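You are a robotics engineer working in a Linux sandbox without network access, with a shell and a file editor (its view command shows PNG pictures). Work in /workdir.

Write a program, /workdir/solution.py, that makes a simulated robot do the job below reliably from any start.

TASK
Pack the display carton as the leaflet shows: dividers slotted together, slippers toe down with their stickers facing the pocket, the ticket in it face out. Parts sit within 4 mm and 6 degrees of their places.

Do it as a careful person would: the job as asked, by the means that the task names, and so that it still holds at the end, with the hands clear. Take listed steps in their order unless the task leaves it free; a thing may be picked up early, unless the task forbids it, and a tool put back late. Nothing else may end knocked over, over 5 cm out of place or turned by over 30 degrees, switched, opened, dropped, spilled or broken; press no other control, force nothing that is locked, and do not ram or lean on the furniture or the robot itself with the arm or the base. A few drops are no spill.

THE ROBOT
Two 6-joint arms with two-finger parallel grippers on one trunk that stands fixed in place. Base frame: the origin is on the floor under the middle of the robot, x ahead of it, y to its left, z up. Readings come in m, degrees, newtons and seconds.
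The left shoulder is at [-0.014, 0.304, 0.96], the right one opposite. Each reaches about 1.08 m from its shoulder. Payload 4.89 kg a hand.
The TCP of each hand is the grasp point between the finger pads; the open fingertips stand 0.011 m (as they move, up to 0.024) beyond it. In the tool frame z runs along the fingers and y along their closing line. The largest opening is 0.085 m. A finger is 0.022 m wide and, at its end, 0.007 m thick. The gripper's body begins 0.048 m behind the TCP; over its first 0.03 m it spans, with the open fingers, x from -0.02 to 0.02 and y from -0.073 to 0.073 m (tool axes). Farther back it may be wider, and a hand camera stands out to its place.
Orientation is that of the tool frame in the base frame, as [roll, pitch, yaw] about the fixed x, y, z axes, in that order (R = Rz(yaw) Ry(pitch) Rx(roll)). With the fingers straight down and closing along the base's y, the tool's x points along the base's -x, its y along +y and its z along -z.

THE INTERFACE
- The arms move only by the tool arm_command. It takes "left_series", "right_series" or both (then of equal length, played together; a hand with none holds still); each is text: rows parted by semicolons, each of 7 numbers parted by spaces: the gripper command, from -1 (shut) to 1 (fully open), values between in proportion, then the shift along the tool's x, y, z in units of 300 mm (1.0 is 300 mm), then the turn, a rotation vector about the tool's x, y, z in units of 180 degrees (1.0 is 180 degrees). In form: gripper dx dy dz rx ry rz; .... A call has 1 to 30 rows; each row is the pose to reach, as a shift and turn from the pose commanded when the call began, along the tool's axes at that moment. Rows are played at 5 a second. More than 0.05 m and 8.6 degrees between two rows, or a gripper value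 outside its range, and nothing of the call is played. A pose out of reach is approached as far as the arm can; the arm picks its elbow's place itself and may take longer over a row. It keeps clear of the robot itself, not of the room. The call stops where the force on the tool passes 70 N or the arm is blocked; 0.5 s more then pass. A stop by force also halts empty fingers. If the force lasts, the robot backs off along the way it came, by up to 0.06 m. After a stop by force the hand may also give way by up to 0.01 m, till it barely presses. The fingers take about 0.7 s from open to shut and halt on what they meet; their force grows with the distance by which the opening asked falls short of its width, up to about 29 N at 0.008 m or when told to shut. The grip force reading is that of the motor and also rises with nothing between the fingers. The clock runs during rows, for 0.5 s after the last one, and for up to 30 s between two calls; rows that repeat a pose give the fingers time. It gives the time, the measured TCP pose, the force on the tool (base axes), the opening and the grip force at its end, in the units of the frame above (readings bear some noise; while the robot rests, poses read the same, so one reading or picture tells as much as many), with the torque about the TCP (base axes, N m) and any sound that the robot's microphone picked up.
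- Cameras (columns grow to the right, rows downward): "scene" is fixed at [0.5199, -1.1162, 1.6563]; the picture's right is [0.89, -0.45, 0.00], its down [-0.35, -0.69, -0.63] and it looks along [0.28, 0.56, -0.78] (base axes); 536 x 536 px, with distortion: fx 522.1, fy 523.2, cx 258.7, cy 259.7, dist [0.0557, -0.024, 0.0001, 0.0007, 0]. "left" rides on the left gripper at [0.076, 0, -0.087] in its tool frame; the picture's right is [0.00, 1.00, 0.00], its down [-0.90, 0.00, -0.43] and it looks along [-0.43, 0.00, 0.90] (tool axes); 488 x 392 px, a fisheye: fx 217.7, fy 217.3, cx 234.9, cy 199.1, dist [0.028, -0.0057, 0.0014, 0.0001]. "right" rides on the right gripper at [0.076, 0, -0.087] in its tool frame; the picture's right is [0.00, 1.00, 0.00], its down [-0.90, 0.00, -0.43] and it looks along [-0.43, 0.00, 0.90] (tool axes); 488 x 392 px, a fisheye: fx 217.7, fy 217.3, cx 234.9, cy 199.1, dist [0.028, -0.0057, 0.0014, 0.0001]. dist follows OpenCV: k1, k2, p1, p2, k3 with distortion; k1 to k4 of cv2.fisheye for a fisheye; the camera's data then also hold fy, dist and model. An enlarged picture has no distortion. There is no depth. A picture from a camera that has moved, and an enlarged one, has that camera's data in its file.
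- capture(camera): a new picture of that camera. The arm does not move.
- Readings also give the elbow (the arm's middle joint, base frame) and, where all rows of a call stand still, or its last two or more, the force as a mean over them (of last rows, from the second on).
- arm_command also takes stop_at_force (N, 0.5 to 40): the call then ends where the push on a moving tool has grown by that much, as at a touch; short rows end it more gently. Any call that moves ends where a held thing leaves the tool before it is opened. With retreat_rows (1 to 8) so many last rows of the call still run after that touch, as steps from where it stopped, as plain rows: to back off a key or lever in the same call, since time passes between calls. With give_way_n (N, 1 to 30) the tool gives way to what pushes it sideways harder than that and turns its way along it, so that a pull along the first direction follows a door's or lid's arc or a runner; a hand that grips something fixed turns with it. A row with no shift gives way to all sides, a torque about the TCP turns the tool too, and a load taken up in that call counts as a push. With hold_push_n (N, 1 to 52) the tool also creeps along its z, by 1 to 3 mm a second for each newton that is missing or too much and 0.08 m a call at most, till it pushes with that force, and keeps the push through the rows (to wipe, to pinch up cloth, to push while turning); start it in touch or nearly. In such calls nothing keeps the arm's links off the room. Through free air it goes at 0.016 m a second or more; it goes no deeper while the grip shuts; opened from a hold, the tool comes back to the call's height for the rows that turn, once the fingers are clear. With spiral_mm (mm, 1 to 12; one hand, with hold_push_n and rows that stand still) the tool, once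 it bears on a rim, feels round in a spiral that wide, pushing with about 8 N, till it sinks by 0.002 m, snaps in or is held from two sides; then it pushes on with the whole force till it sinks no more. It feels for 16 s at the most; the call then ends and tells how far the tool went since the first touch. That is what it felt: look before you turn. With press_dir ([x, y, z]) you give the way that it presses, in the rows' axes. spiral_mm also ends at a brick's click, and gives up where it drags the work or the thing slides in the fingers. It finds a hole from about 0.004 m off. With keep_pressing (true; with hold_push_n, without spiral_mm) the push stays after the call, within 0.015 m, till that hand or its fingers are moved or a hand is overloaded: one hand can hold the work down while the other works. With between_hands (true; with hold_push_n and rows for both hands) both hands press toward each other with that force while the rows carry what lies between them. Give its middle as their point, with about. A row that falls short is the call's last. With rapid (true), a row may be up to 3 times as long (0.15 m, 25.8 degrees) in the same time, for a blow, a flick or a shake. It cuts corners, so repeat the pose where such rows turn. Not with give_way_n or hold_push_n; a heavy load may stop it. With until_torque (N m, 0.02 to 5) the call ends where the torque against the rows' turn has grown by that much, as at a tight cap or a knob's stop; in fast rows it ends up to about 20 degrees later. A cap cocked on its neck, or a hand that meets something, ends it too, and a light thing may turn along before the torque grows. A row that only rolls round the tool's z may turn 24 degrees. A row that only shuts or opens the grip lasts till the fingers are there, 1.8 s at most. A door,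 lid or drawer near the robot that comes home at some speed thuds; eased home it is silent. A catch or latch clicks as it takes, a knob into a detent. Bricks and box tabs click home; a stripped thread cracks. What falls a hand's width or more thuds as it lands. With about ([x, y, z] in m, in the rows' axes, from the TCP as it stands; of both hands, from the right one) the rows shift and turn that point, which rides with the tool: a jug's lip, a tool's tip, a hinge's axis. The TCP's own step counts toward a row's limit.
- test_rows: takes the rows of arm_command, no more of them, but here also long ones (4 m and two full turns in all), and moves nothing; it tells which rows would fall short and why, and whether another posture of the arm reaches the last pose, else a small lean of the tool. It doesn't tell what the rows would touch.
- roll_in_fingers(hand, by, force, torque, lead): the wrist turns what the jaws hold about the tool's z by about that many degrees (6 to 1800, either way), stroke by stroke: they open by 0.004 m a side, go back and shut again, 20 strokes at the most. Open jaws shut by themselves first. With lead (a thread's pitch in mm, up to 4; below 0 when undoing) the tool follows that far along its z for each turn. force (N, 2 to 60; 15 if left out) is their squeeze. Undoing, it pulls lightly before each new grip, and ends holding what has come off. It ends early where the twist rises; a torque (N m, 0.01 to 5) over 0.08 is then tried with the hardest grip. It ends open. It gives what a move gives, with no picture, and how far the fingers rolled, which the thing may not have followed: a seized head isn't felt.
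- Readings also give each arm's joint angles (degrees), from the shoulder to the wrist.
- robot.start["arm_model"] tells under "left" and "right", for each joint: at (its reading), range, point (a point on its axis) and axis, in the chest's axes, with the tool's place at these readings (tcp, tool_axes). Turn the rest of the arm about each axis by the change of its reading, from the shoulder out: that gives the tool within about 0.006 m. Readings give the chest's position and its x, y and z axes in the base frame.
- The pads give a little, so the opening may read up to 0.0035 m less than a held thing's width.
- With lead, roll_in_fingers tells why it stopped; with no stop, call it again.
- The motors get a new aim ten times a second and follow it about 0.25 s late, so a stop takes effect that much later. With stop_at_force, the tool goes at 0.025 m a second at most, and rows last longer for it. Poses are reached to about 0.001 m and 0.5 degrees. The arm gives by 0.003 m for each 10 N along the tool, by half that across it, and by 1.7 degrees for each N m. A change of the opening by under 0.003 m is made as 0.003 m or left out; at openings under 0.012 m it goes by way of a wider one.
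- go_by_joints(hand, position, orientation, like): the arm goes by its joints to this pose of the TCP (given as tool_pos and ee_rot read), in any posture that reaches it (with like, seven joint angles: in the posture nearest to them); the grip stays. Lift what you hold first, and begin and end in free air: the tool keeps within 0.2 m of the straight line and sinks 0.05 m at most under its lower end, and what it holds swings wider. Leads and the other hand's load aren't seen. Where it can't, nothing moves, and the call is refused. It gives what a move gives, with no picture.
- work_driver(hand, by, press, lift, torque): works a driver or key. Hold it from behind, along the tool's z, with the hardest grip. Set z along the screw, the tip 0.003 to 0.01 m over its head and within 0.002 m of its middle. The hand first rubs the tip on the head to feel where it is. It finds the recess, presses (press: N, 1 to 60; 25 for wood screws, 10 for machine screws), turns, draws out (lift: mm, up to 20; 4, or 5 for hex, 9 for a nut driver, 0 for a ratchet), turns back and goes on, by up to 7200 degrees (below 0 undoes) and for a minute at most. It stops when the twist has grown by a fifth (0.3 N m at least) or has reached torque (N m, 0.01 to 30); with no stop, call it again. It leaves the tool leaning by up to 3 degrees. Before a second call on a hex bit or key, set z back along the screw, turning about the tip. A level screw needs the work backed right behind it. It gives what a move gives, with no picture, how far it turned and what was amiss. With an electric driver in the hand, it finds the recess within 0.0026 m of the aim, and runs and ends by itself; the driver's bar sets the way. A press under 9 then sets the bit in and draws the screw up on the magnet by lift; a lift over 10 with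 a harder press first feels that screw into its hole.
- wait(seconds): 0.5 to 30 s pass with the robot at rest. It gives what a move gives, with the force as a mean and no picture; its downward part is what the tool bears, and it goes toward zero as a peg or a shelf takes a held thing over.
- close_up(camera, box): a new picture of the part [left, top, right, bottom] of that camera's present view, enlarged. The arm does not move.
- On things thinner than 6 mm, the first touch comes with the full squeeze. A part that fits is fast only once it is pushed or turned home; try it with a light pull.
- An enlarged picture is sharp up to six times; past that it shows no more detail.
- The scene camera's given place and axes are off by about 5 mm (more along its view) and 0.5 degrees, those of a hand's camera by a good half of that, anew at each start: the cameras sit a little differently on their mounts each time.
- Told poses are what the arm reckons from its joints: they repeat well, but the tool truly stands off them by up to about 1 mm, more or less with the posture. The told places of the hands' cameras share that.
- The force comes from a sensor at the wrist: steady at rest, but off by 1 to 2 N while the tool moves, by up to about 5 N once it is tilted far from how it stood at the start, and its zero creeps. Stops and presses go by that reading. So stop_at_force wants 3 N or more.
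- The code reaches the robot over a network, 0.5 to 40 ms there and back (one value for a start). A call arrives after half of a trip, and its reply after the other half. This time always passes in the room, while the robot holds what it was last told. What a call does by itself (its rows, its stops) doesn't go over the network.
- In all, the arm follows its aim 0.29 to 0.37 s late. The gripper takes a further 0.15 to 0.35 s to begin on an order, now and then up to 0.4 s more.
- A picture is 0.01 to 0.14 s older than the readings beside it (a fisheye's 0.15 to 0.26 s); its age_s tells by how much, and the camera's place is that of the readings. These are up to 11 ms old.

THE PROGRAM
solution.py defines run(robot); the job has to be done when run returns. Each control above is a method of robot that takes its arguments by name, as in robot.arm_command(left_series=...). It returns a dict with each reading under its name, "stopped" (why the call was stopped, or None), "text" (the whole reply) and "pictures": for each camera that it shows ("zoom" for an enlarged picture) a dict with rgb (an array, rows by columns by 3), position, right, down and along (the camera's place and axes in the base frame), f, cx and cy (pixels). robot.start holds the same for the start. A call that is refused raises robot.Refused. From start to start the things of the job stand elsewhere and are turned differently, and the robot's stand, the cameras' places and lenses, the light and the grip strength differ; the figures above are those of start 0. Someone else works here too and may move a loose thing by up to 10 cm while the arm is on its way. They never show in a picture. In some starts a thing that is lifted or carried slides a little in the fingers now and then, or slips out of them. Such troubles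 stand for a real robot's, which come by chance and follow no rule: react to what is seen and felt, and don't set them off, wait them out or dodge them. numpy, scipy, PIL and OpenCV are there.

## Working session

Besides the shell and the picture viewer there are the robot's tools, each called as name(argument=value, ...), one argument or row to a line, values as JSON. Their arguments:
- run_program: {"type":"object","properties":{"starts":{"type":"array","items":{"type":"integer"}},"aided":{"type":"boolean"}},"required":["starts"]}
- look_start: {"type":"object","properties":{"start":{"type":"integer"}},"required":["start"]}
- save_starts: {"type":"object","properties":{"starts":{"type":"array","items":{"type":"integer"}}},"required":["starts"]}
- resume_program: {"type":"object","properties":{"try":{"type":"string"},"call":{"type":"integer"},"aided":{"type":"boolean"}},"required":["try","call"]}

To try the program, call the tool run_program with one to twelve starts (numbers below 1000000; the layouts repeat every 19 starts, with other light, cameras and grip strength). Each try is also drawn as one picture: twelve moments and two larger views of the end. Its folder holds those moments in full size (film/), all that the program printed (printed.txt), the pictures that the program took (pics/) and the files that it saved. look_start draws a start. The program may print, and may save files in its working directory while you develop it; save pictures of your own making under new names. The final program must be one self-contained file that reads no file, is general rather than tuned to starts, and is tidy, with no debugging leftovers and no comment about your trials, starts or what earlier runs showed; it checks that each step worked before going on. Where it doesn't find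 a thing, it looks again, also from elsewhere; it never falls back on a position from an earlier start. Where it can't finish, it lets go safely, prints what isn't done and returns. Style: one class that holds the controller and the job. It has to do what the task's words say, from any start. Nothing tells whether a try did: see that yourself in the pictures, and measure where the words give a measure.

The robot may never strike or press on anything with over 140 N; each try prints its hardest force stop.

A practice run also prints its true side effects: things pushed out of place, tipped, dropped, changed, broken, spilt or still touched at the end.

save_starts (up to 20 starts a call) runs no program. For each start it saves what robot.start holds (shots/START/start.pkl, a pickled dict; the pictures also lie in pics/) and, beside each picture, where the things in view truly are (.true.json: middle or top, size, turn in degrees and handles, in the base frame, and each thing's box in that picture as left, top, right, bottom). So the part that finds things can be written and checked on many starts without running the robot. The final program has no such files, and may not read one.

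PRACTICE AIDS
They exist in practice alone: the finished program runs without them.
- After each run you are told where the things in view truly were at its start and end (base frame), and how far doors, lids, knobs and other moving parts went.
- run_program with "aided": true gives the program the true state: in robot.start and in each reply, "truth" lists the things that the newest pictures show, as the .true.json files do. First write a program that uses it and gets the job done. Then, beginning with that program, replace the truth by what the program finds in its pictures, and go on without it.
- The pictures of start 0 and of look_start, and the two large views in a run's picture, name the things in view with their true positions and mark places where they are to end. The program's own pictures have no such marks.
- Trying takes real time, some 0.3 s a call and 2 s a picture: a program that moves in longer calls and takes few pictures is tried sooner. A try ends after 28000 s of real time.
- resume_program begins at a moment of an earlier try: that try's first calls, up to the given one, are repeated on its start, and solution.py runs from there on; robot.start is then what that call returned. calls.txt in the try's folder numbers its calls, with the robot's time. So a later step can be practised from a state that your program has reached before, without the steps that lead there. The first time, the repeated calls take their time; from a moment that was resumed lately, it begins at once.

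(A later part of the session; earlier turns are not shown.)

```bash
cd /workdir; sed -n 1,470p src/p5_control.py
```

```text
# ---------------------------------------------------------------- controller and job

ON_BENCH = pose((0, 0, BENCH))
WORK_AREA = np.array([(0.55, -1.0), (1.2, 0.16)])
WIDE, FOR_HEEL, FOR_CARTON, FOR_CARD, SHUT = 0.085, 0.058, 0.032, 0.022, 0.0
CARD_HELD, HEEL_HELD, SLIPPER_HELD = (0.001, 0.006), (0.018, 0.048), (0.004, 0.066)
LEVEL_SPREAD, FREE_SPREAD = (0.007, 0.007, 0.0005, 0, 0, 4), (0.006, 0.008, 0.006, 8, 12, 6)
CARD_SPREAD = (0.006, 0.005, 0.004, 6, 3, 3)
SET_LEAN, REST_LEAN, FLOOR_GAP = 5.5, {"left": 1.9, "right": 2.3}, 0.0022
SLANTS = (45, 52, 38, 60, 31, 70)
EASY_REACH = 0.882
TRIES = 6


class Setback(Exception):
    """A step did not work; the job looks again and retries."""


class Packer:
    def __init__(self, robot):
        self.robot, self.reading = robot, dict(robot.start)
        self.arms = {side: read_arm(robot.start, side) for side in ("left", "right")}
        self.asked = {side: WIDE for side in self.arms}
        self.lenses = robot.start["pictures"]
        self.mounts = {camera: np.eye(4) for camera in self.lenses}
        self.gains = {}
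        self.overview = []
        self.bench = (np.eye(4), np.array([WORK_AREA[0, 0], -1.2, 0]), np.array([1.5, 1.5, BENCH]))
        self.scene = self.carton = self.rack = self.leaflet = None
        self.loose = {}     # part: pose in the room
        self.packed = {}    # part: pose in the carton
        self.held = {}      # part: pose in the right hand
        self.troubles = {}  # part: its last setback
        self.bad_grasps = []

    # ------------------------------------------------------------ moving

    def tool(self, side="right"):
        return pose(self.reading[side + "_tool_pos"], turn("xyz", self.reading[side + "_ee_rot"]))

    def opening(self, side="right"):
        return self.reading[side + "_opening"]

    def play(self, poses, side="right", **options):
        """Plays tool poses as rows. Gives the reason for a stop, or None."""
        origin = self.tool(side)
        for first in range(0, len(poses), 30):
            steps = [inverse(origin) @ goal for goal in poses[first:first + 30]]
            rows = [np.r_[2 * self.asked[side] / WIDE - 1, step[:3, 3] / 0.3, to_vector(step[:3, :3]) / np.pi]
                    for step in steps]
            series = "; ".join(" ".join(f"{number:.6f}" for number in row) for row in rows)
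            self.reading.update(self.robot.arm_command(**{side + "_series": series}, **options))
            if self.reading["stopped"]:
                return self.reading["stopped"]
            origin = origin @ steps[-1]
        return None

    def line(self, *goals, side="right", pace=0.03, **options):
        """Moves straight from goal to goal. Gives the reason for a stop, or None."""
        poses = [self.tool(side)]
        for goal in goals:
            count = int(np.max(apart(poses[-1], goal) / (pace, 6))) + 1
            poses += [blend(poses[-1], goal, share / count) for share in [*range(1, count), count - 0.25, count]]
        return self.play(poses[1:] + poses[-1:], side, **options)

    def lower(self, *goals):
        """Feels its way down from goal to goal, going on after a touch or two. Tells whether it arrived."""
        for _ in range(3):
            ahead = [goal for goal in goals[:-1] if goal[2, 3] < self.tool()[2, 3]]
            self.line(*ahead, goals[-1], stop_at_force=4)
            if near(self.tool(), goals[-1], 0.0035, 3):
                return True
        return False

    def grip(self, opening, side="right"):
        self.asked[side] = min(opening, WIDE)
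        if self.play([self.tool(side)], side):
            self.play([self.tool(side)] * 4, side)

    def obstacles(self, *without):
        """All that is known to stand in the way, as boxes, less the named things."""
        things = {"bench": [self.bench], "unseen": [(ON_BENCH, (0.6, WORK_AREA[1, 1] + 0.1, 0), (1.5, 1.5, 0.15))]}
        if self.leaflet is not None:
            things["leaflet"] = [(self.leaflet @ pose(R=turn("x", -LEAFLET_LEAN)), (-LEAFLET_HALF_WIDTH, -0.003, 0),
                                  (LEAFLET_HALF_WIDTH, 0.1, LEAFLET_LENGTH))]
        if self.rack is not None:
            things["rack"] = rack_boxes(self.rack)
        if self.carton is not None:
            things["carton"] = carton_boxes(self.carton)
            things.update({part: body_boxes(part, self.carton @ T) for part, T in self.packed.items()})
        things.update({part: body_boxes(part, T) for part, T in self.loose.items()})
        return [box for name, boxes in things.items() if name not in without for box in boxes]

    def screens(self, *without):
        """The boxes that may hide the named things. What lies deep in the carton counts as hidden."""
        boxes = self.obstacles("bench", "leaflet", *without)
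        boxes += [box for part, T in self.held.items() for box in body_boxes(part, self.tool() @ T)]
        if "carton" not in without:
            boxes.append((self.carton, CARTON * (-1, -1, 0), CARTON - (0, 0, 0.007)))
        return boxes

    def room_for(self, tools, opening, boxes, spare=1.0):
        """The least gap that hand and arm keep to the boxes at these poses; -1 if one is out of reach."""
        balls = []
        for tool in tools:
            joints = joints_for(self.arms["right"], tool, spare)
            if joints is None:
                return -1
            balls += [moved_balls(tool, hand_balls(opening)), link_balls(forward(self.arms["right"], joints)[1])]
        return clearance(np.vstack(balls), boxes)

    def travel(self, goal, side="right"):
        """Goes to a pose by the joints, lifting the arm as little as keeps it clear."""
        arm, boxes = self.arms[side], self.obstacles()
        start, end = joints_for(arm, self.tool(side), -1), joints_for(arm, goal, 0.3)
        if start is None or end is None:
            raise Setback("a pose is out of reach")
        loads = [moved_balls(T, body_balls(part)) for part, T in self.held.items() if side == "right"]
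        hand = np.vstack([hand_balls(self.opening(side)), hand_balls(self.asked[side]), *loads])
        shoulder = np.eye(6)[1]
        for first, last in sorted(itertools.product((0, 3, 6, 10, 15, 24), repeat=2), key=sum):
            stops = [start, start - first * shoulder, end - last * shoulder, end]
            rows = [forward(arm, start)] + [row for a, b in itertools.pairwise(stops) if np.any(a != b)
                                            for row in joint_rows(arm, a, b)]
            gaps = clearance(np.array([np.vstack([moved_balls(T, hand), link_balls(p)]) for T, p in rows]), boxes)
            way = np.cumsum([0] + [apart(a, b) @ (1, 0.001) for (a, _), (b, _) in itertools.pairwise(rows)])
            needed = np.minimum(gaps[0] + 0.15 * way, gaps[-1] + 0.15 * (way[-1] - way)).clip(max=0.028) - 0.006
            if np.all(gaps >= needed):
                break
        else:
            raise Setback("there is no free way")
        stopped = self.play([T for T, _ in rows[1:]] + [goal], side)
        if stopped or not near(self.tool(side), goal, 0.006, 3):
            raise Setback(f"the arm did not arrive ({stopped})")

    # ------------------------------------------------------------ looking

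    def arm_boxes(self, tool):
        """What the robot hides from a camera with its right hand at this pose."""
        arm = self.arms["right"]
        joints = joints_for(arm, tool, 0)
        links = [] if joints is None else link_balls(forward(arm, joints)[1])
        return (hand_boxes(tool, self.opening()) + hand_boxes(self.tool("left"), self.opening("left"))
                + [(pose(ball[:3]), -ball[3], ball[3]) for ball in links])

    def picture(self, points, camera="right"):
        """An enlarged picture of the part of a camera's view that holds the points."""
        lens = self.lenses[camera]
        eye = told_pose(lens) if camera == "scene" else self.tool(camera) @ HAND_CAMERA
        box = box_around(lens, apply(inverse(eye @ self.mounts[camera]), points))
        shot = self.robot.close_up(camera=camera, box=box)["pictures"]["zoom"]
        rgb = shot["rgb"].astype(np.float32) / 255
        if camera not in self.gains:
            self.gains[camera] = white_balance(rgb)
        return {"camera": camera, "rgb": rgb * self.gains[camera], "overexposed": ramp(rgb, 0.94, 0.98),
                "pose": told_pose(shot) @ self.mounts[camera], "f": shot["f"], "maps": {},
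                "centre": np.array([shot["cx"], shot["cy"]]), "hands": self.arm_boxes(self.tool())}

    def face(self, points, distance, spin, lean):
        """Takes the hand camera to where it sees the points."""
        target = points.mean(0)
        outward = heading(target - self.arms["right"]["points"][0])
        for more, farther in itertools.product((0, 10, 20, 30, 40), (0, 0.05, 0.1)):
            tool = viewpoint(target, pointing(spin + outward, lean + more, outward), distance + farther)
            if self.room_for([tool], WIDE, self.obstacles()) > 0.025:
                return self.travel(tool)
        raise Setback("there is no place to look from")

    def view(self, points, distance, spin=0, lean=0):
        self.face(points, distance, spin, lean)
        return self.picture(points)

    def survey(self):
        """Pictures of the whole work area, each time from somewhat different places."""
        shift = 0.04 * np.sin(self.reading["t"]) if self.overview else 0
        self.overview = [self.view(corners((0.58, y - 0.2, BENCH), (1.19, y + 0.2, BENCH)), 0.47, spin, 10)
                         for y, spin in ((-0.72 + shift, 20), (-0.42 + shift, 0), (-0.12 + shift, -20))]

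    def view_all_round(self, points):
        return [self.view(points, 0.27, spin, lean) for spin, lean in ((0, 30), (80, 0), (0, -40), (-80, 0))]

    def find_bench_edge(self):
        points = np.dstack(np.meshgrid(np.arange(WORK_AREA[0, 0], 0.75, 0.002), np.arange(-0.85, 0, 0.02), BENCH))
        bare = np.mean(best_colour(self.overview, ["bench"], points), axis=0) > 0.4
        self.bench[1][0] = points[0, bare.argmax(), 0] - 0.004

    def best_match(self, name, model, guesses, pictures, least):
        for T, quality, _ in best_first(fit(model, T, pictures, LEVEL_SPREAD, 0.014) for T in guesses):
            if quality > least:
                return raised(T, BENCH - T[2, 3])
        raise Setback(f"the {name} is not found")

    def carton_points(self):
        return apply(self.carton, corners(-CARTON * (1, 1, 0) - (0.015, 0.015, 0), CARTON + 0.015))

    def find_carton(self):
        model = carton_model(rough=True)
        guesses = search(model[0], ON_BENCH, self.overview, *WORK_AREA, range(-178, 0, 8))
        self.carton = self.best_match("carton", model, guesses, self.overview, 0.5)
        front = self.view(self.carton_points(), 0.25, 0, 28)
        self.carton = self.best_match("carton", model, [self.carton], [front], 0.5)
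        lettering = [(side * x, -CARTON[1], z) for side in (-1, 1)
                     for x in np.linspace(0.07, 0.125, 30) for z in np.linspace(0.034, 0.058, 12)]
        if colour_share(front, "orange", apply(self.carton, lettering)) > 0.8:
            self.carton = self.carton @ pose(R=turn("z", 180))
        return front

    def carton_seen(self, pictures):
        """Updates the carton's pose from pictures, and tells whether it is about where it was."""
        dividers = [part for part in DIVIDERS if part in self.packed]
        model = carton_model() + [moved_model(PLACES[part], card_top_model(part[0]))[0] for part in dividers]
        screens = self.screens("carton", *dividers)
        T, quality, _ = fit(model, self.carton, pictures, (0.003, 0.003, 0.0003, 0, 0, 1.5), 0.008, screens)
        if quality > 0.55:
            self.carton = raised(T, (BENCH - T[2, 3]) / 2)
        return quality > 0.55

    def follow_carton(self, pictures):
        if not self.carton_seen(pictures):
            raise Setback("the carton is not where it was")

    def spot_carton(self):
        """Follows the carton by the scene camera alone, also where it has been moved."""
        picture = self.picture(apply(self.carton, corners((-0.26, -0.18, 0), (0.26, 0.18, 0.1))), "scene")
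        model, middle = carton_model(), self.carton[:2, 3]
        guesses = search(model[0], self.carton, [picture], middle - 0.12, middle + 0.12, range(-40, 41, 8))
        fits = (fit(model, T, [picture], LEVEL_SPREAD, 0.014,
                    [box for part in self.packed for box in body_boxes(part, T @ PLACES[part])])
                for T in (self.carton, *guesses))
        T, quality, _ = first_good(fits)
        if quality > 0.5:
            self.carton = T

    def calibrate(self, camera, pictures, spread, reach, play):
        self.carton, quality, correction = fit(carton_model(), self.carton, pictures, spread, reach,
                                               camera=camera, play=play)
        if quality < 0.6:
            raise Setback(f"the {camera} camera's views of the carton do not agree")
        self.mounts[camera] = self.mounts[camera] @ correction
        return correction

    def lost(self, parts=PLACES):
        return [part for part in parts if part not in self.packed and part not in self.loose]

    def find_cards(self):
        """Finds the rack, and reads which card stands in which of its seats."""
        guesses = search(rack_model()[0], ON_BENCH, self.overview, *WORK_AREA, range(-178, 0, 8))
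        guesses = [T for T in guesses if apart(T, self.carton)[0] > 0.12]
        self.rack = self.best_match("rack", rack_model(), guesses, self.overview, 0.5)
        points = apply(self.rack, corners((-0.155, -0.06, 0.04), (0.155, 0.06, 0.09)))
        pictures = [self.view(points, 0.25, -90), self.view(points, 0.24, 0, 18)]
        missing = [part for part in self.lost() if part[0] in CARDS]
        height, spread = CARDS["long"][2], (0.005, 0.002, 0.0005, 0, 0, 1)
        middle = [{"rims": rim(level_rectangle(0.016, 0.0015, height), 0.002), "colour": "light", "tolerance": 0.0002}]
        rows = {y: fit(card_top_model("long"), self.rack @ pose((0, y, RACK[2] + height)), pictures, spread, 0.008)
                for y in RACK_SLOTS}
        unbroken = max(rows, key=lambda y: rows[y][1] + fit(middle, rows[y][0], pictures, (0,) * 6, 0.002)[1])
        for y, (row, _, _) in rows.items():
            for x in (0,) if y == unbroken and DIVIDERS[0] in missing else (RACK_SEAT, -RACK_SEAT):
                face = apply(row, corners((x - 0.04, 0, height - 0.006), (x + 0.04, 0, height)))
                red, _, blue = colours_at(pictures[1:], face).sum(0)
                kind = "long" if x == 0 else "short" if blue < 0.76 * red else "ticket"
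                seat = self.rack @ pose((x, y, RACK[2] + CARDS[kind][2]))
                T, quality, _ = fit(card_top_model(kind), seat, pictures, spread, 0.008)
                part = next((part for part in missing if part[0] == kind), None)
                if part and quality > 0.55:
                    self.loose[part] = T
                    missing.remove(part)

    def match_card(self, part, pictures, guesses, anyhow=True):
        """Looks for a card at the guessed poses, then lying anyhow. Tells whether it is found."""
        self.loose.pop(part, None)
        kind, screens, solid, tried = part[0], self.screens(), self.obstacles("rack") + self.screens("rack"), []

        def fits():
            for guess in itertools.chain(guesses, (T for p in pictures if anyhow for T in card_guesses(kind, p))):
                if not any(near(guess, other, 0.006, 6) for other in tried):
                    tried.append(guess)
                    T, quality, _ = fit(card_model(kind)[:1], guess, pictures, CARD_SPREAD, 0.016, screens)
                    free = clearance(moved_balls(T, body_balls(part)), solid) > -0.008
                    yield T, free * quality * face_shown(kind, T, pictures, grown(screens, 0.004))

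        T, quality = first_good(fits(), 0.85)
        if quality > 0.58:
            self.loose[part] = right_way_round(kind, T, pictures, screens)
        return part in self.loose

    def look_at_card(self, part, T):
        reach = np.linalg.norm(CARDS[part[0]]) + 0.02
        points = T[:3, 3] + corners((-reach, -reach, -0.02), (reach, reach, 0.02))
        return self.match_card(part, self.view_all_round(points), [T])

    def find_cards_again(self):
        """Checks on the loose cards, and looks for the lost ones, which may lie anyhow round the rack."""
        pictures = self.view_all_round(apply(self.rack, corners((-0.22, -0.1, 0), (0.22, 0.16, 0.06))))
        cards = [part for part in PLACES if part[0] in CARDS]
        for part in [part for part in cards if part in self.loose]:
            self.match_card(part, pictures, [self.loose[part]], anyhow=False)
        for part in self.lost(cards):
            seats = [self.rack @ seat for seat in rack_seats(part[0], along=np.linspace(-RACK_SEAT, RACK_SEAT, 7))]
            if self.match_card(part, pictures, seats) or self.match_card(part, self.overview, seats[:1]):
                self.look_at_card(part, self.loose[part])

    def see_again(self, part, pictures):
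        """Updates the pose of a loose slipper, or forgets it where the pictures no longer show it there."""
        seen, quality, _ = fit(slipper_model(*part), self.loose.pop(part), pictures, LEVEL_SPREAD, 0.012, self.screens())
        if quality > 0.6:
            self.loose[part] = seen
        return part in self.loose

    def find_slippers(self):
        """Finds the slippers that lie on their soles. Where a sticker is hidden, the shape tells the foot."""
        for part in [part for part in SLIPPERS if part in self.loose]:
            self.see_again(part, self.overview)
        screens, matches = self.screens(), []
        for part in self.lost(SLIPPERS):
            model = slipper_model(*part)
            for guess in search(model[0], raised(ON_BENCH, SLIPPER[2]), self.overview, *WORK_AREA):
                T, quality, _ = fit(model, guess, self.overview, LEVEL_SPREAD, 0.014, screens)
                foot = read_sticker(T, self.overview, screens)
                if quality > 0.68 and foot in (part[0], None):
                    matches.append((quality + (foot is not None), part, T))
        for _, part, T in sorted(matches, key=lambda match: -match[0]):
            if part not in self.loose and all(apart(T, other)[0] > 0.035 for other in self.loose.values()):
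                self.loose[part] = T

    def find_fallen(self, part):
        """Looks from all sides for a slipper that may lie any way up, or on something."""
        known = grown(self.obstacles("bench"), 0.004)
        body = coloured_body(self.overview, part[1], (*WORK_AREA[0], BENCH), (*WORK_AREA[1], BENCH + 0.16), 0.01, known)
        if body is not None:
            points = corners(*[(*(body.mean(0)[:2] + side), BENCH + 0.08 + side * 0.7) for side in (-0.12, 0.12)])
            pictures = self.view_all_round(points)
            body = coloured_body(pictures, part[1], points[0], points[-1], 0.004, known)
        if body is not None:
            model, screens = slipper_model(*part), self.screens()
            fits = [fit(model, T, pictures, FREE_SPREAD, 0.025, screens) for T in poses_along(body)]
            fits = [fit(model, T, pictures, FREE_SPREAD, 0.01, screens) for T, _, _ in best_first(fits)[:4]]
            T, quality, _ = best_first(fits)[0]
            twins = [self.carton @ place for place in self.packed.values()] + list(self.loose.values())
            if quality > 0.6 and not any(near(T, twin, 0.025, 30) for twin in twins):
                self.loose[part] = T

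    def set_up(self):
        """Finds all things, and how the cameras sit on their mounts."""
        self.travel(pose((0.45, 0.5, 1.1), DOWN), "left")
        scene = self.scene = self.picture(corners((*WORK_AREA[0], BENCH), (*WORK_AREA[1], BENCH + 0.15)), "scene")
        guesses = search(leaflet_model()[0], ON_BENCH, [scene], *WORK_AREA, range(-122, -57, 4), 0.01)
        self.leaflet = self.best_match("leaflet", leaflet_model(), guesses, [scene], 0.35)
        self.survey()
        pictures = [self.find_carton()] + [self.view(self.carton_points(), 0.3, spin, 15) for spin in (70, -70)]
        correction = self.calibrate("right", pictures, (0.005, 0.005, 0, 0, 0, 2), 0.008, (0.003,) * 3 + (0.3,) * 3)
        for picture in self.overview:
            picture["pose"] = picture["pose"] @ correction
        self.find_bench_edge()
        self.find_cards()
        pictures = [self.picture(self.carton_points(), "scene")]
        scene["pose"] = scene["pose"] @ self.calibrate("scene", pictures, (0,) * 6, 0.035, (0.006,) * 3 + (0.5,) * 3)
        self.leaflet = self.best_match("leaflet", leaflet_model(), [self.leaflet], [scene, *self.overview], 0.3)
        self.find_slippers()

    # ------------------------------------------------------------ taking

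    def lift(self, part):
        """Lifts the held part out of the rack or the carton, or off the bench."""
        T = self.tool() @ self.held[part]
        clear = BENCH + (0.115 if part[0] in CARDS else 0.184 if self.in_carton(T) else 0)
        height = max(clear - moved_balls(T, body_balls(part))[:, 2].min(), 0.04 * (part in SLIPPERS))
        goal = raised(self.tool(), height)
        if self.line(goal, pace=0.02) and (not self.still_holding() or self.line(goal, pace=0.02)):
            raise Setback("it did not come up")

    def failed_before(self, tool):
        return any(near(tool, bad, 0.005, 5) for bad in self.bad_grasps)

    def close_on(self, part, T, grasp, widths, slack=0.004):
        """Moves in on a part at T, shuts the fingers, and checks that they hold something of its width."""
        self.bad_grasps.append(T @ grasp)
        if self.line(T @ grasp, stop_at_force=8) and not near(self.tool(), T @ grasp, slack, 3):
            raise Setback("the fingers met something on their way in")
        self.grip(SHUT)
        del self.loose[part]
        if not widths[0] < self.opening() < widths[1]:
            raise Setback("the fingers did not get hold of it")
        self.bad_grasps.pop()
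        self.held[part] = squared_up(inverse(self.tool()) @ T)

    def card_grasp(self, part):
        """A grasp on the top edge of a loose card by which it can be put into its place; or None."""
        kind, T, place = part[0], self.loose[part], self.carton @ PLACES[part]
        along, over = {"long": (0.02, 0), "short": (0.025, 0), "ticket": (0, 0.009)}[kind]
        there = self.obstacles("carton", part, *self.packed)
        here = there if self.askew(part) else self.obstacles(part)
        for slant, spin in itertools.product((0, 10, 20, -10, -20), (0, 180)):
            grasp = pose(R=turn("z", spin)) @ pose((-along, 0, CARDS[kind][2] + over), pointing(0, slant))
            if all(self.room_for([at @ grasp, backed(at @ grasp, 0.05), raised(at @ grasp, 0.1)], FOR_CARD, boxes)
                   > 0.003 for at, boxes in ((T, here), (place, there))):
                return grasp
        return None

    def take_card(self, part):
        for _ in range(6):
            grasp = self.card_grasp(part)
            if grasp is not None:
                self.asked["right"] = FOR_CARD
                self.travel(backed(self.loose[part] @ grasp, 0.05))
                return self.close_on(part, self.loose[part], grasp, CARD_HELD)
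            plan = self.pinch_for(part, self.loose[part], 0.001)
            if not self.look_at_card(part, self.pick_up_card(part, *plan) if plan else self.slide_card(part)):
                raise Setback("it is not where it was left")
        raise Setback("its top edge cannot be gripped")

    def seat_for(self, part, held, quarters=(0, 1, 3, 2)):
        """A free seat in the rack into which a card that is held like this can be put; or None."""
        boxes, others = self.obstacles(part), self.obstacles(part, "rack", "bench")
        for seat, spin in ((seat, spin) for k in quarters for seat in rack_seats(part[0], k) for spin in (0, 180)):
            T = self.rack @ pose(seat[:3, 3], turn("z", spin) @ seat[:3, :3])
            tool = T @ inverse(held)
            if (tool[2, 2] < -0.3 and clearance(moved_balls(T, body_balls(part)), others) > 0.012
                    and self.room_for([tool, backed(tool, 0.06), raised(tool, 0.1)], FOR_CARD, boxes) > 0.004):
                return T
        return None

    def pinch_for(self, part, T, margin):
        """A pinch on a card at T, and a seat in the rack for it then, upright if may be; or None."""
        boxes, (pinches, balls) = self.obstacles(part), card_pinches(part[0])
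        gaps = clearance(balls, [(inverse(T) @ at, low, high) for at, low, high in boxes])
        free = list(itertools.islice((
            (G, opening, held) for (G, opening, held), gap in zip(pinches, gaps) if gap > margin
            and self.room_for([backed(T @ G, by) for by in (0, 0.025, 0.05)]
                              + [raised(T @ G, up) for up in (0.03, 0.06, 0.12)], opening, boxes) > margin), 150))
        for quarters, pinch in itertools.product(([0], [1, 3]), free):
            seat = self.seat_for(part, pinch[2], quarters)
            if seat is not None:
                return *pinch, seat
        return None

    def pick_up_card(self, part, grasp, opening, held, seat):
        """Pinches a fallen card and stands it in the rack. Gives its pose there."""
        T, self.asked["right"] = self.loose[part], opening
        self.travel(backed(T @ grasp, 0.05))
        self.close_on(part, T, grasp, (CARD_HELD[0], opening))
        self.held[part] = held
        self.lift(part)
        self.stand_in_rack(part, seat)
        return seat

    def stand_in_rack(self, part, seat):
        """Stands the held card in a seat of the rack, feeling for the slot."""
        station, half = raised(seat, 0.1), CARDS[part[0]] + 0.03
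        if not self.measure_near(part, station, apply(station, corners(-half, half))) and not self.still_holding():
            raise Setback("it has left the fingers")
        tool = seat @ inverse(self.held[part])
        if self.room_for([tool], FOR_CARD, self.obstacles(), 0.3) < 0:
            tool = raised(tool, 0.01)
        self.travel(raised(tool, 0.1))
        for aside in (0, 0.0015, -0.0015, 0.003, -0.003, 0):
            self.line(raised(tool @ pose((0, aside, 0)), 0.03))
            if self.lower(raised(tool @ pose((0, aside / 2, 0)), 0.002)):
                break
        self.release(FOR_CARD)
        self.loose[part] = seat
        self.line(backed(self.tool(), 0.06))

    def stays_up(self, part, T, shift):
        """Whether a card that lies flat can slide that far, past all other things and not off what bears it."""
        on_rack = bool(T[2, 3] > BENCH + RAILS[2] / 2)
        top = (self.rack, *(side * (RAILS + (0, RACK_SLOTS[0], 0)) for side in (-1, 1))) if on_rack else self.bench
        middle = apply(inverse(top[0]), T[:3, 3] + shift)
```

```bash
cd /workdir; sed -n 471,915p src/p5_control.py
```

```text
        balls = np.array([moved_balls(pose(share * shift) @ T, body_balls(part)) for share in np.linspace(0, 1, 20)])
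        gaps = clearance(balls, self.obstacles(part, "bench", *["rack"] * on_rack))
        return np.minimum(middle - top[1], top[2] - middle)[:2].min() > 0.008 and gaps.min() > min(gaps[0], 0.004) - 0.001

    def slide_card(self, part):
        """Presses on a card that lies flat, and slides it till an edge stands free. Gives its pose then."""
        T, boxes = self.loose[part], self.obstacles(part)
        shifts = [turn("z", a) @ self.rack[:3, 0] * length for length in np.arange(0.015, 0.2, 0.015)
                  for a in range(0, 360, 15)]
        for shift in (shift for shift in shifts if self.stays_up(part, T, shift)):
            presses = [pose(T[:3, 3] + (0, 0, fingertip(0)), pointing(spin)) for spin in range(-90, 91, 45)]
            presses = [tool for tool in presses if self.room_for(
                [pose(share * shift) @ raised(tool, 0.008) for share in (0, 0.5, 1)], SHUT, boxes) > 0.003]
            if presses and self.pinch_for(part, pose(shift) @ T, 0.005):
                break
        else:
            raise Setback("there is no way to grip it")
        self.asked["right"] = SHUT
        self.travel(raised(presses[0], 0.07))
        self.line(raised(presses[0], 0.012))
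        self.line(raised(presses[0], -0.003), pace=0.001, stop_at_force=3)
        self.line(pose(shift) @ self.tool(), pace=0.004, hold_push_n=4)
        self.line(raised(self.tool(), 0.07))
        return pose(shift) @ T

    def packing_grasp(self, part, T=None, slants=SLANTS):
        """A heel grasp by which a slipper, if need be one lying at T, can be put into its cell; or None."""
        place, boxes = self.carton @ PLACES[part], self.obstacles(part)
        for grasp in map(heel_grasp, slants):
            if T is not None:
                way = [backed(T @ grasp, by) for by in (0, 0.035, 0.07)]
                if self.failed_before(way[0]) or self.room_for(way, FOR_HEEL, boxes) < 0.002:
                    continue
            tool = place @ grasp
            if self.room_for([tool, backed(tool, 0.07), raised(tool, 0.17)], 0.03, boxes) > 0.002:
                return grasp
        return None

    def approach_slipper(self, part, grasp, opening):
        """Goes before a slipper, and tells whether it is the one meant and still lies as it did."""
        T, self.asked["right"] = self.loose[part], opening
        self.travel(backed(T @ grasp, 0.07))
        pictures = [self.picture(apply(T, corners(-SLIPPER - 0.01, SLIPPER + 0.01)))]
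        if not self.see_again(part, pictures):
            raise Setback("it is not where it was")
        named = (read_sticker(self.loose[part], pictures) or part[0], part[1])
        if named != part and named not in self.packed:
            self.loose[named] = self.loose.pop(part)
            raise Setback("this is the other one of the pair")
        return near(self.loose[part], T, 0.006, 3)

    def free_spots(self):
        """Points with bare bench, or only slippers, all round them."""
        ring = np.array([turn("z", a) @ (r, 0, 0) for a in range(0, 360, 12) for r in (0.02, 0.045, 0.065, 0.085)])
        spots = np.array([(x, y, BENCH) for x in np.arange(0.66, 0.93, 0.03) for y in np.arange(-0.84, 0.02, 0.03)])
        bare = best_colour(self.overview, ["bench", *SLIPPER_COLOURS], spots[:, None] + ring) > 0.5
        return spots[bare.mean(1) > 0.92]

    def spot_for(self, part, T, holds, anywhere=False):
        """Where near T to let a slipper go so that its heel can then be gripped, and from which hold; or None."""
        others = self.obstacles(part, "bench")
        slants = [slant for slant in SLANTS if self.packing_grasp(part, None, [slant]) is not None][:1]
        chances = [(let_go_pose(part, inverse(held)), inverse(held)) for held in holds]
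        spots = [pose(spot, turn("z", yaw)) for spot in self.free_spots() for yaw in range(-180, 1, 20) if holds]
        for spot in sorted(spots, key=lambda spot: apart(T, spot) @ (1, 0.0005)):
            lying = raised(spot, SLIPPER[2])
            if (clearance(moved_balls(lying, body_balls(part)), others) > 0.02
                    and (anywhere or self.packing_grasp(part, lying, slants) is not None)):
                for choice, (above, grasp) in enumerate(chances):
                    tool = spot @ above @ grasp
                    if self.room_for([tool, backed(tool, 0.07), raised(tool, 0.04)], WIDE, others) > 0.008:
                        return spot @ above, choice
        return None

    def lay_down(self, part, T):
        tool = T @ inverse(self.held[part])
        self.travel(raised(tool, 0.04))
        self.line(raised(tool, 0.001), stop_at_force=5)
        self.release(WIDE)
        self.loose[part] = T
        self.line(backed(self.tool(), 0.07))

    def in_carton(self, T):
        return bool(np.all(np.abs(apply(inverse(self.carton), T[:3, 3]))[:2] < CARTON[:2] + 0.02))

    def open_grasps(self, part, margin):
        """The surest of the grasps, with their openings, for which there is room round a loose slipper."""
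        T, itself = self.loose[part], body_boxes(part, np.eye(4))
        boxes = [self.bench, *grown(self.obstacles(part, "bench"), margin)]
        return list(itertools.islice((
            (G, opening) for G, opening in any_grasps(T)
            if not self.failed_before(T @ G) and self.room_for([T @ G], 0.03, boxes) > 0.001
            and self.room_for([T @ G, backed(T @ G, 0.07), raised(T @ G, 0.04)], opening, boxes) > 0.002
            and clearance(moved_balls(G, hand_balls(opening)), itself) > -0.002), 80))

    def relay_slipper(self, part):
        """Lays a slipper down anew, so that its heel can be gripped."""
        for margin in (0.01, 0, -0.005):
            grasps = self.open_grasps(part, margin)
            plan = self.spot_for(part, self.loose[part], [squared_up(inverse(grasp)) for grasp, _ in grasps])
            if plan:
                break
        else:
            raise Setback("there is no way to grip it")
        target, choice = plan
        grasp, opening = grasps[choice]
        if self.approach_slipper(part, grasp, opening):
            self.close_on(part, self.loose[part], grasp, SLIPPER_HELD)
            self.lift(part)
            self.lay_down(part, target)

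    def take_slipper(self, part):
        for _ in range(5):
            grasp = self.packing_grasp(part, self.loose[part])
            if grasp is None:
                self.relay_slipper(part)
            elif self.approach_slipper(part, grasp, FOR_HEEL):
                return self.close_on(part, self.loose[part], grasp, HEEL_HELD)
        raise Setback("its heel cannot be gripped")

    def way_for_carton(self):
        """A grasp on the carton's near wall, and its poses on the way to facing the robot within easy reach."""
        boxes, back = self.obstacles("bench", "carton"), np.sign(self.carton[0, 1])
        edges = np.vstack([rim(level_rectangle(CARTON[0], -POCKET[0, 1], z), 0.02)[:, 0] for z in (0, CARTON[2])])
        for share, spin, sense in itertools.product((1, 0.5, 0), (0, 180), (1, -1)):
            grasp = pose((0, back * (0.0035 - CARTON[1]), CARTON[2] - 0.008), pointing(spin))
            end = pose((0, -back * share * np.clip(self.carton_distance() + 0.015 - EASY_REACH, 0, 0.035), 0))
            poses = [raised(end, 0.002), end]
            if back < 0:
                poses = [pose((0, 0, 0.12)), *(pose((0, 0.08, 0.12), turn("z", sense * a)) for a in range(0, 181, 45)),
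                         *(end @ pose((0, 0, z), turn("z", 180)) for z in (0.1, 0.02, 0))]
            poses = [self.carton @ T for T in poses]
            joints = [joints_for(self.arms["right"], T @ grasp, 0.3) for T in poses]
            if (all(angles is not None for angles in joints) and np.abs(np.diff(joints, axis=0)).max() < 90
                    and min(clearance(np.c_[apply(T, edges), 0 * edges[:, 0]], boxes) for T in poses) > 0.01):
                return grasp, poses
        raise Setback("the carton cannot be brought within reach")

    def carton_distance(self):
        return np.hypot(*self.carton[:2, 3] - self.arms["right"]["points"][0, :2])

    def arrange_carton(self):
        """Turns the empty carton round if its pocket faces away, and draws it nearer if it stands far off."""
        if self.packed or self.carton[0, 1] > 0 and self.carton_distance() < EASY_REACH:
            return
        grasp, poses = self.way_for_carton()
        self.asked["right"] = FOR_CARTON
        self.travel(raised(self.carton @ grasp, 0.06))
        self.follow_carton([self.picture(self.carton_points(), "scene")])
        self.line(self.carton @ grasp, stop_at_force=8)
        self.grip(SHUT)
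        if not 0.003 < self.opening() < 0.01:
            raise Setback("the fingers did not get hold of the carton")
        if self.line(*(T @ grasp for T in poses[:-1]), pace=0.015):
            self.line(poses[0] @ grasp, self.carton @ grasp, stop_at_force=10)
            raise Setback("the carton did not come along")
        self.line(poses[-1] @ grasp, stop_at_force=8)
        self.carton = poses[-1]
        self.grip(FOR_CARTON)
        self.line(raised(self.tool(), 0.06))
        self.inspect()

    # ------------------------------------------------------------ putting in

    def release(self, opening):
        self.grip(opening)
        self.held.clear()

    def round_place(self, part):
        """Points round the opening by which a part goes into its place."""
        x, y, _ = PLACES[part][:3, 3]
        half = CARTON[0] + 0.01 if part[0] == "long" else 0.08
        return apply(self.carton, corners((x - half, -0.07, 0.05), (x + half, 0.07, CARTON[2])))

    def showing_poses(self, part, station):
        """Tool poses at the station in which the scene camera sees the held part, the least turned first."""
        boxes, tool, found = self.obstacles(), station @ inverse(self.held[part]), []
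        for angles in itertools.product((0, 18, -18), (0, 18, -18), (0, 30, -30, 60, -60)):
            lifted = tool[:3, 3] + (0, 0, 0.04 * any(angles))
            turned = pose(lifted, turn("xyz", angles) @ tool[:3, :3])
            T = turned @ self.held[part]
            balls = moved_balls(T, body_balls(part))
            if not any(angles) or min(self.room_for([turned], self.opening(), boxes), clearance(balls, boxes)) > 0.015:
                sight = shown({**self.scene, "hands": self.arm_boxes(turned)}, balls[:, :3], boxes).mean() / 0.7
                facing = abs(unit(apply(inverse(T), self.scene["pose"][:3, 3]))[1]) / 0.2 if part[0] in CARDS else 1
                found.append((min(sight, 1) * min(facing, 1) - 0.004 * np.linalg.norm(angles), turned))
        return [turned for _, turned in sorted(found, key=lambda item: -item[0])]

    def measure_held(self, part, opening):
        """Measures how the part sits in the fingers. Gives the pictures taken, or None where they don't tell."""
        T, half = self.tool() @ self.held[part], CARDS.get(part[0], SLIPPER) + 0.012
        points = apply(T, corners(-half, half))
        pictures = [self.picture(np.vstack([points, opening]), "scene"), self.picture(opening)]
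        if part[0] in CARDS:
            askew = 0.5 + 2000 * max(self.opening() - 0.003, 0)
            model, spread = card_model(part[0]), (0.004, 0.0005, 0.005, askew, 3, askew)
        else:
            pictures.append(self.picture(points))
            model, spread = slipper_model(*part, self.opening() / 0.05), (0.0015, 0.006, 0.004, 3, 2, 3, 0.03)
        guesses = [self.tool() @ pose(R=turn("y", swing)) @ self.held[part] for swing in sorted(range(-40, 41, 10), key=abs)]
        about = inverse(self.held[part])[:3, 3]
        T, quality, _ = first_good(fit(model, guess, pictures, spread, 0.018, about=about) for guess in guesses)
        if quality < 0.6:
            return None
        self.held[part] = inverse(self.tool()) @ T
        return pictures[:2]

    def measure_near(self, part, station, opening):
        """Shows the held part to the cameras till it is measured. Gives the pictures, or None."""
        for tool in self.showing_poses(part, station)[:3]:
            self.travel(tool)
            pictures = self.measure_held(part, opening)
            if pictures:
                return pictures
        return None

    def line_up(self, part, station):
        """Next to its place: measures how the held part sits in the fingers. Tells whether the carton is there."""
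        pictures = self.measure_near(part, self.carton @ station, self.round_place(part))
        if not pictures:
            raise Setback("it does not sit in the fingers as it should")
        if not near(self.tool() @ self.held[part], self.carton @ station, 0.025, 10):
            self.travel(self.carton @ station @ inverse(self.held[part]))
            pictures[1] = self.picture(self.round_place(part))
        return self.carton_seen(pictures)

    def way_in(self, part):
        """A part's poses in the carton's frame: where it is measured, and from there into its place."""
        place = PLACES[part]
        if part[0] in CARDS:
            entry = 0.049 if part[0] == "ticket" else 0.089
            return [raised(place, height) for height in (0.103, entry + 0.012, entry, -0.001)]
        place = raised(leaning(part, SET_LEAN), FLOOR_GAP)
        over = 0.18 if ("right", part[1]) in self.packed else 0.11
        return [pose((0, y, z)) @ place for y, z in (
            (-0.11 - place[1, 3], over), (-0.004, over), (-0.004, 0.084), (-0.003, 0.045), (0, 0.02), (0, 0))]

    def let_go_in_place(self, part):
        """Lets go of a part and draws back.

        A slipper's toe is off its middle, so by itself it would slump toward its little toe. It has been
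        set down leaning the other way, and one finger now pushes it nearly upright."""
        grasp = inverse(centred(self.held[part]))
        self.release({"long": FOR_CARD, "short": FOR_CARD, "ticket": 0.015}.get(part[0], FOR_HEEL))
        self.packed[part] = PLACES[part]
        if part in SLIPPERS:
            upright = self.carton @ leaning(part, REST_LEAN[part[0]])
            push = upright @ pose((LITTLE_TOE[part[0]] * (heel_width(grasp) - self.opening()) / 2, 0, 0)) @ grasp
            self.line(push, pace=0.0008)
            self.line(upright @ grasp)
        self.line(backed(self.tool(), 0.04), raised(backed(self.tool(), 0.06), 0.05))

    def put_in(self, part):
        """Lifts the held part, lowers it into its place and lets go."""
        station, *way = self.way_in(part)
        self.lift(part)
        for _ in range(3):
            if not self.line_up(part, station):
                self.spot_carton()
                continue
            # A squeezed slipper sits more askew between the pads than it will once they open.
            hold = blend(self.held[part], squared_up(self.held[part]), 0.8 * (part in SLIPPERS))
            tools = [self.carton @ T @ inverse(hold) for T in way]
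            if self.room_for(tools, self.opening(), self.obstacles(), 0.3) < -0.002:
                raise Setback("it has shifted too far in the fingers")
            if self.line(*tools[:2]):
                raise Setback("it was lost over the carton")
            if self.lower(*tools[2:]):
                return self.let_go_in_place(part)
            if not self.still_holding() or self.line(tools[0]):
                break
        raise Setback("it did not go all the way in")

    def set_straight(self, part):
        """Grips a slipper that stands askew in its cell, and sets it down anew.

        The fingers come down over its heel and draw it to the middle, so as to pass between its neighbours."""
        T, place, grasp = self.loose[part], self.carton @ PLACES[part], self.packing_grasp(part)
        if grasp is None:
            raise Setback("its heel cannot be gripped")
        grasp = pose((0, -0.016, 0)) @ grasp
        upright = T @ pose(R=turn("z", angle_about(T[:3, 2], T[:3, 1], place[:3, 1])))
        upright = upright @ pose((-apply(inverse(place), upright[:3, 3])[0], 0, 0))
        aside = upright @ pose((0.7 * apply(inverse(upright) @ T, (0, -0.063, 0))[0], 0, 0))
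        self.asked["right"] = heel_width(grasp) + 0.011
        self.travel(raised(aside @ grasp, 0.06))
        if self.line(raised(aside @ grasp, 0.022), pace=0.008) or self.line(raised(upright @ grasp, 0.016), pace=0.0006):
            raise Setback("the fingers met something on their way in")
        self.close_on(part, upright, grasp, HEEL_HELD, slack=0.012)
        self.line(raised(self.tool(), 0.006), self.carton @ self.way_in(part)[-1] @ inverse(self.held[part]), pace=0.005)
        self.let_go_in_place(part)

    def sits_well(self, part, pictures):
        """Measures a part at its place. It then counts as packed, as loose or as lost."""
        place, guesses, about = self.carton @ PLACES[part], [np.eye(4)], (0, 0, 0)
        if part in DIVIDERS:
            model, spread = card_top_model(part[0]), (0.001, 0.001, 0.003, 0, 1, 0.5)
        elif part in SLIPPERS:
            model, spread, about = slipper_model(*part), (0.001, 0, 0.001, 2, 2, 3), WIDEST
            guesses = [pivot((0, 0.003, -SLIPPER[2]), (1, 0, 0), slump) @ inverse(PLACES[part]) @ leaning(part, lean)
                       for slump in (0, 9, 18) for lean in (1, 9)]
        else:
            model, spread = card_model("ticket", "light"), (0.002, 0.001, 0.003, 2, 1, 1)
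        screens = self.screens(part)
        seen, quality, _ = first_good(fit(model, place @ T, pictures, spread, 0.012, screens, about) for T in guesses)
        if part[0] == "ticket":
            seen = right_way_round("ticket", seen, pictures, screens)
        self.packed.pop(part, None)
        self.loose.pop(part, None)
        # The front row will push the dividers against the back row, which must not be near to tipping then.
        shaky = (part[0] == "left" and not any(foot == "right" for foot, _ in self.packed)
                 and angle_about(place[:3, 2], place[:3, 1], seen[:3, 1]) > 3.4)
        there = quality > (0.75 if part[0] == "ticket" else 0.5)
        if there and near(seen, place, 0.0035, 5.5) and not shaky:
            self.packed[part] = inverse(self.carton) @ seen
        elif there:
            self.loose[part] = seen
        return part in self.packed

    def askew(self, part):
        return part in self.loose and near(self.loose[part], self.carton @ PLACES[part], 0.025, 28)

    def inspect(self, *sought):
        """Checks that the slippers and the ticket packed so far still sit well, and whether the sought parts do."""
        whole, *halves = (apply(self.carton, corners((left, -0.075, 0.05), (right, 0.07, 0.155)))
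                          for left, right in ((-0.15, 0.15), (-0.15, 0), (0, 0.15)))
        self.face(whole, 0.33, 0, 30)
        pictures = [self.picture(whole, "scene"), *map(self.picture, halves)]
        self.follow_carton(pictures)
        for part in PLACES:
            if part in sought or part in self.packed and part not in DIVIDERS:
                self.sits_well(part, pictures)

    def pack_part(self, part):
        if part not in self.loose:
            raise Setback("it is not found")
        if part[0] in CARDS:
            self.take_card(part)
            self.put_in(part)
        elif self.askew(part):
            self.set_straight(part)
        else:
            self.take_slipper(part)
            self.put_in(part)
        half = CARDS.get(part[0], SLIPPER) + 0.01
        points = np.vstack([self.round_place(part), apply(self.carton @ PLACES[part], corners(-half, half))])
        pictures = [self.picture(points), self.picture(points, "scene")]
        self.follow_carton(pictures)
        if not self.sits_well(part, pictures):
            self.inspect(part)

    # ------------------------------------------------------------ the whole job

    def still_holding(self):
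        if self.held:
            self.play([self.tool()] * 6)
            if self.opening() < 0.001:
                self.held.clear()
        return bool(self.held)

    def empty_hand(self):
        """Draws the hand back from the work, and lays down what it still holds."""
        if self.still_holding():
            (part, T), = self.held.items()
            self.lift(part)
            self.spot_carton()
            if part[0] in CARDS:
                seat = self.seat_for(part, centred(T))
                if seat is None:
                    raise Setback("there is no room for it in the rack")
                self.stand_in_rack(part, seat)
            else:
                plan = self.spot_for(part, self.tool() @ T, [T]) or self.spot_for(part, self.tool() @ T, [T], True)
                if not plan:
                    raise Setback("there is no room to lay it down")
                self.lay_down(part, plan[0])
        elif self.room_for([self.tool()], self.opening(), self.obstacles()) < 0.03:
            self.grip(min(self.opening() + FOR_CARD, max(self.opening(), FOR_HEEL)))
            self.line(backed(self.tool(), 0.04), raised(backed(self.tool(), 0.06), 0.05))

    def recover(self, part):
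        """After a setback with a part: frees the hand, and looks for everything anew."""
        sought = [other for other in PLACES if self.askew(other)]
        self.empty_hand()
        self.asked["right"] = WIDE
        self.survey()
        if not self.carton_seen(self.overview):
            self.find_carton()
        self.loose = {other: T for other, T in self.loose.items() if other not in sought}
        self.inspect(*sought, *self.lost([part]))
        if part[0] in CARDS and part not in self.packed and not self.askew(part):
            self.find_cards_again()
        self.find_slippers()
        if part in self.lost(SLIPPERS):
            self.find_fallen(part)

    def pack(self):
        """Packs the parts in the leaflet's order. Nothing else goes in while a divider is missing."""
        tries, unsure = dict.fromkeys(PLACES, 0), None
        while True:
            missing = [part for part in PLACES if part not in self.packed
                       and (tries[part] < TRIES or part in DIVIDERS)]
            step = [part for part in missing if part[0] == missing[0][0]]
            part = min(step, key=lambda part: tries[part] // 2, default=None)
            if part is None or tries[part] == TRIES:
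                return
            tries[part] += 1
            try:
                if unsure or part not in self.loose:
                    self.recover(unsure or part)
                unsure = None
                self.arrange_carton()
                if part not in self.packed:
                    self.pack_part(part)
                if step == [part] and part not in DIVIDERS:
                    self.inspect()
            except (Setback, self.robot.Refused) as setback:
                self.troubles[part], unsure = f" ({setback})", unsure or part

    def hands_clear(self):
        self.empty_hand()
        self.asked["right"] = WIDE
        self.travel(pose((0.5, -0.45, 1.1), DOWN))

    def insist(self, step):
        """Tries a step up to three times, and tells whether it worked."""
        for _ in range(3):
            try:
                step()
                return True
            except (Setback, self.robot.Refused) as setback:
                print(setback)
        return False

    def work(self):
        if self.insist(self.set_up):
            self.pack()
        if not self.insist(self.hands_clear):
            print("The right hand could not be drawn back.")
        missing = [" ".join(part) + self.troubles.get(part, "") for part in PLACES if part not in self.packed]
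        print("Not packed: " + ", ".join(missing) if missing else "The carton is packed.")


def run(robot):
    Packer(robot).work()
```

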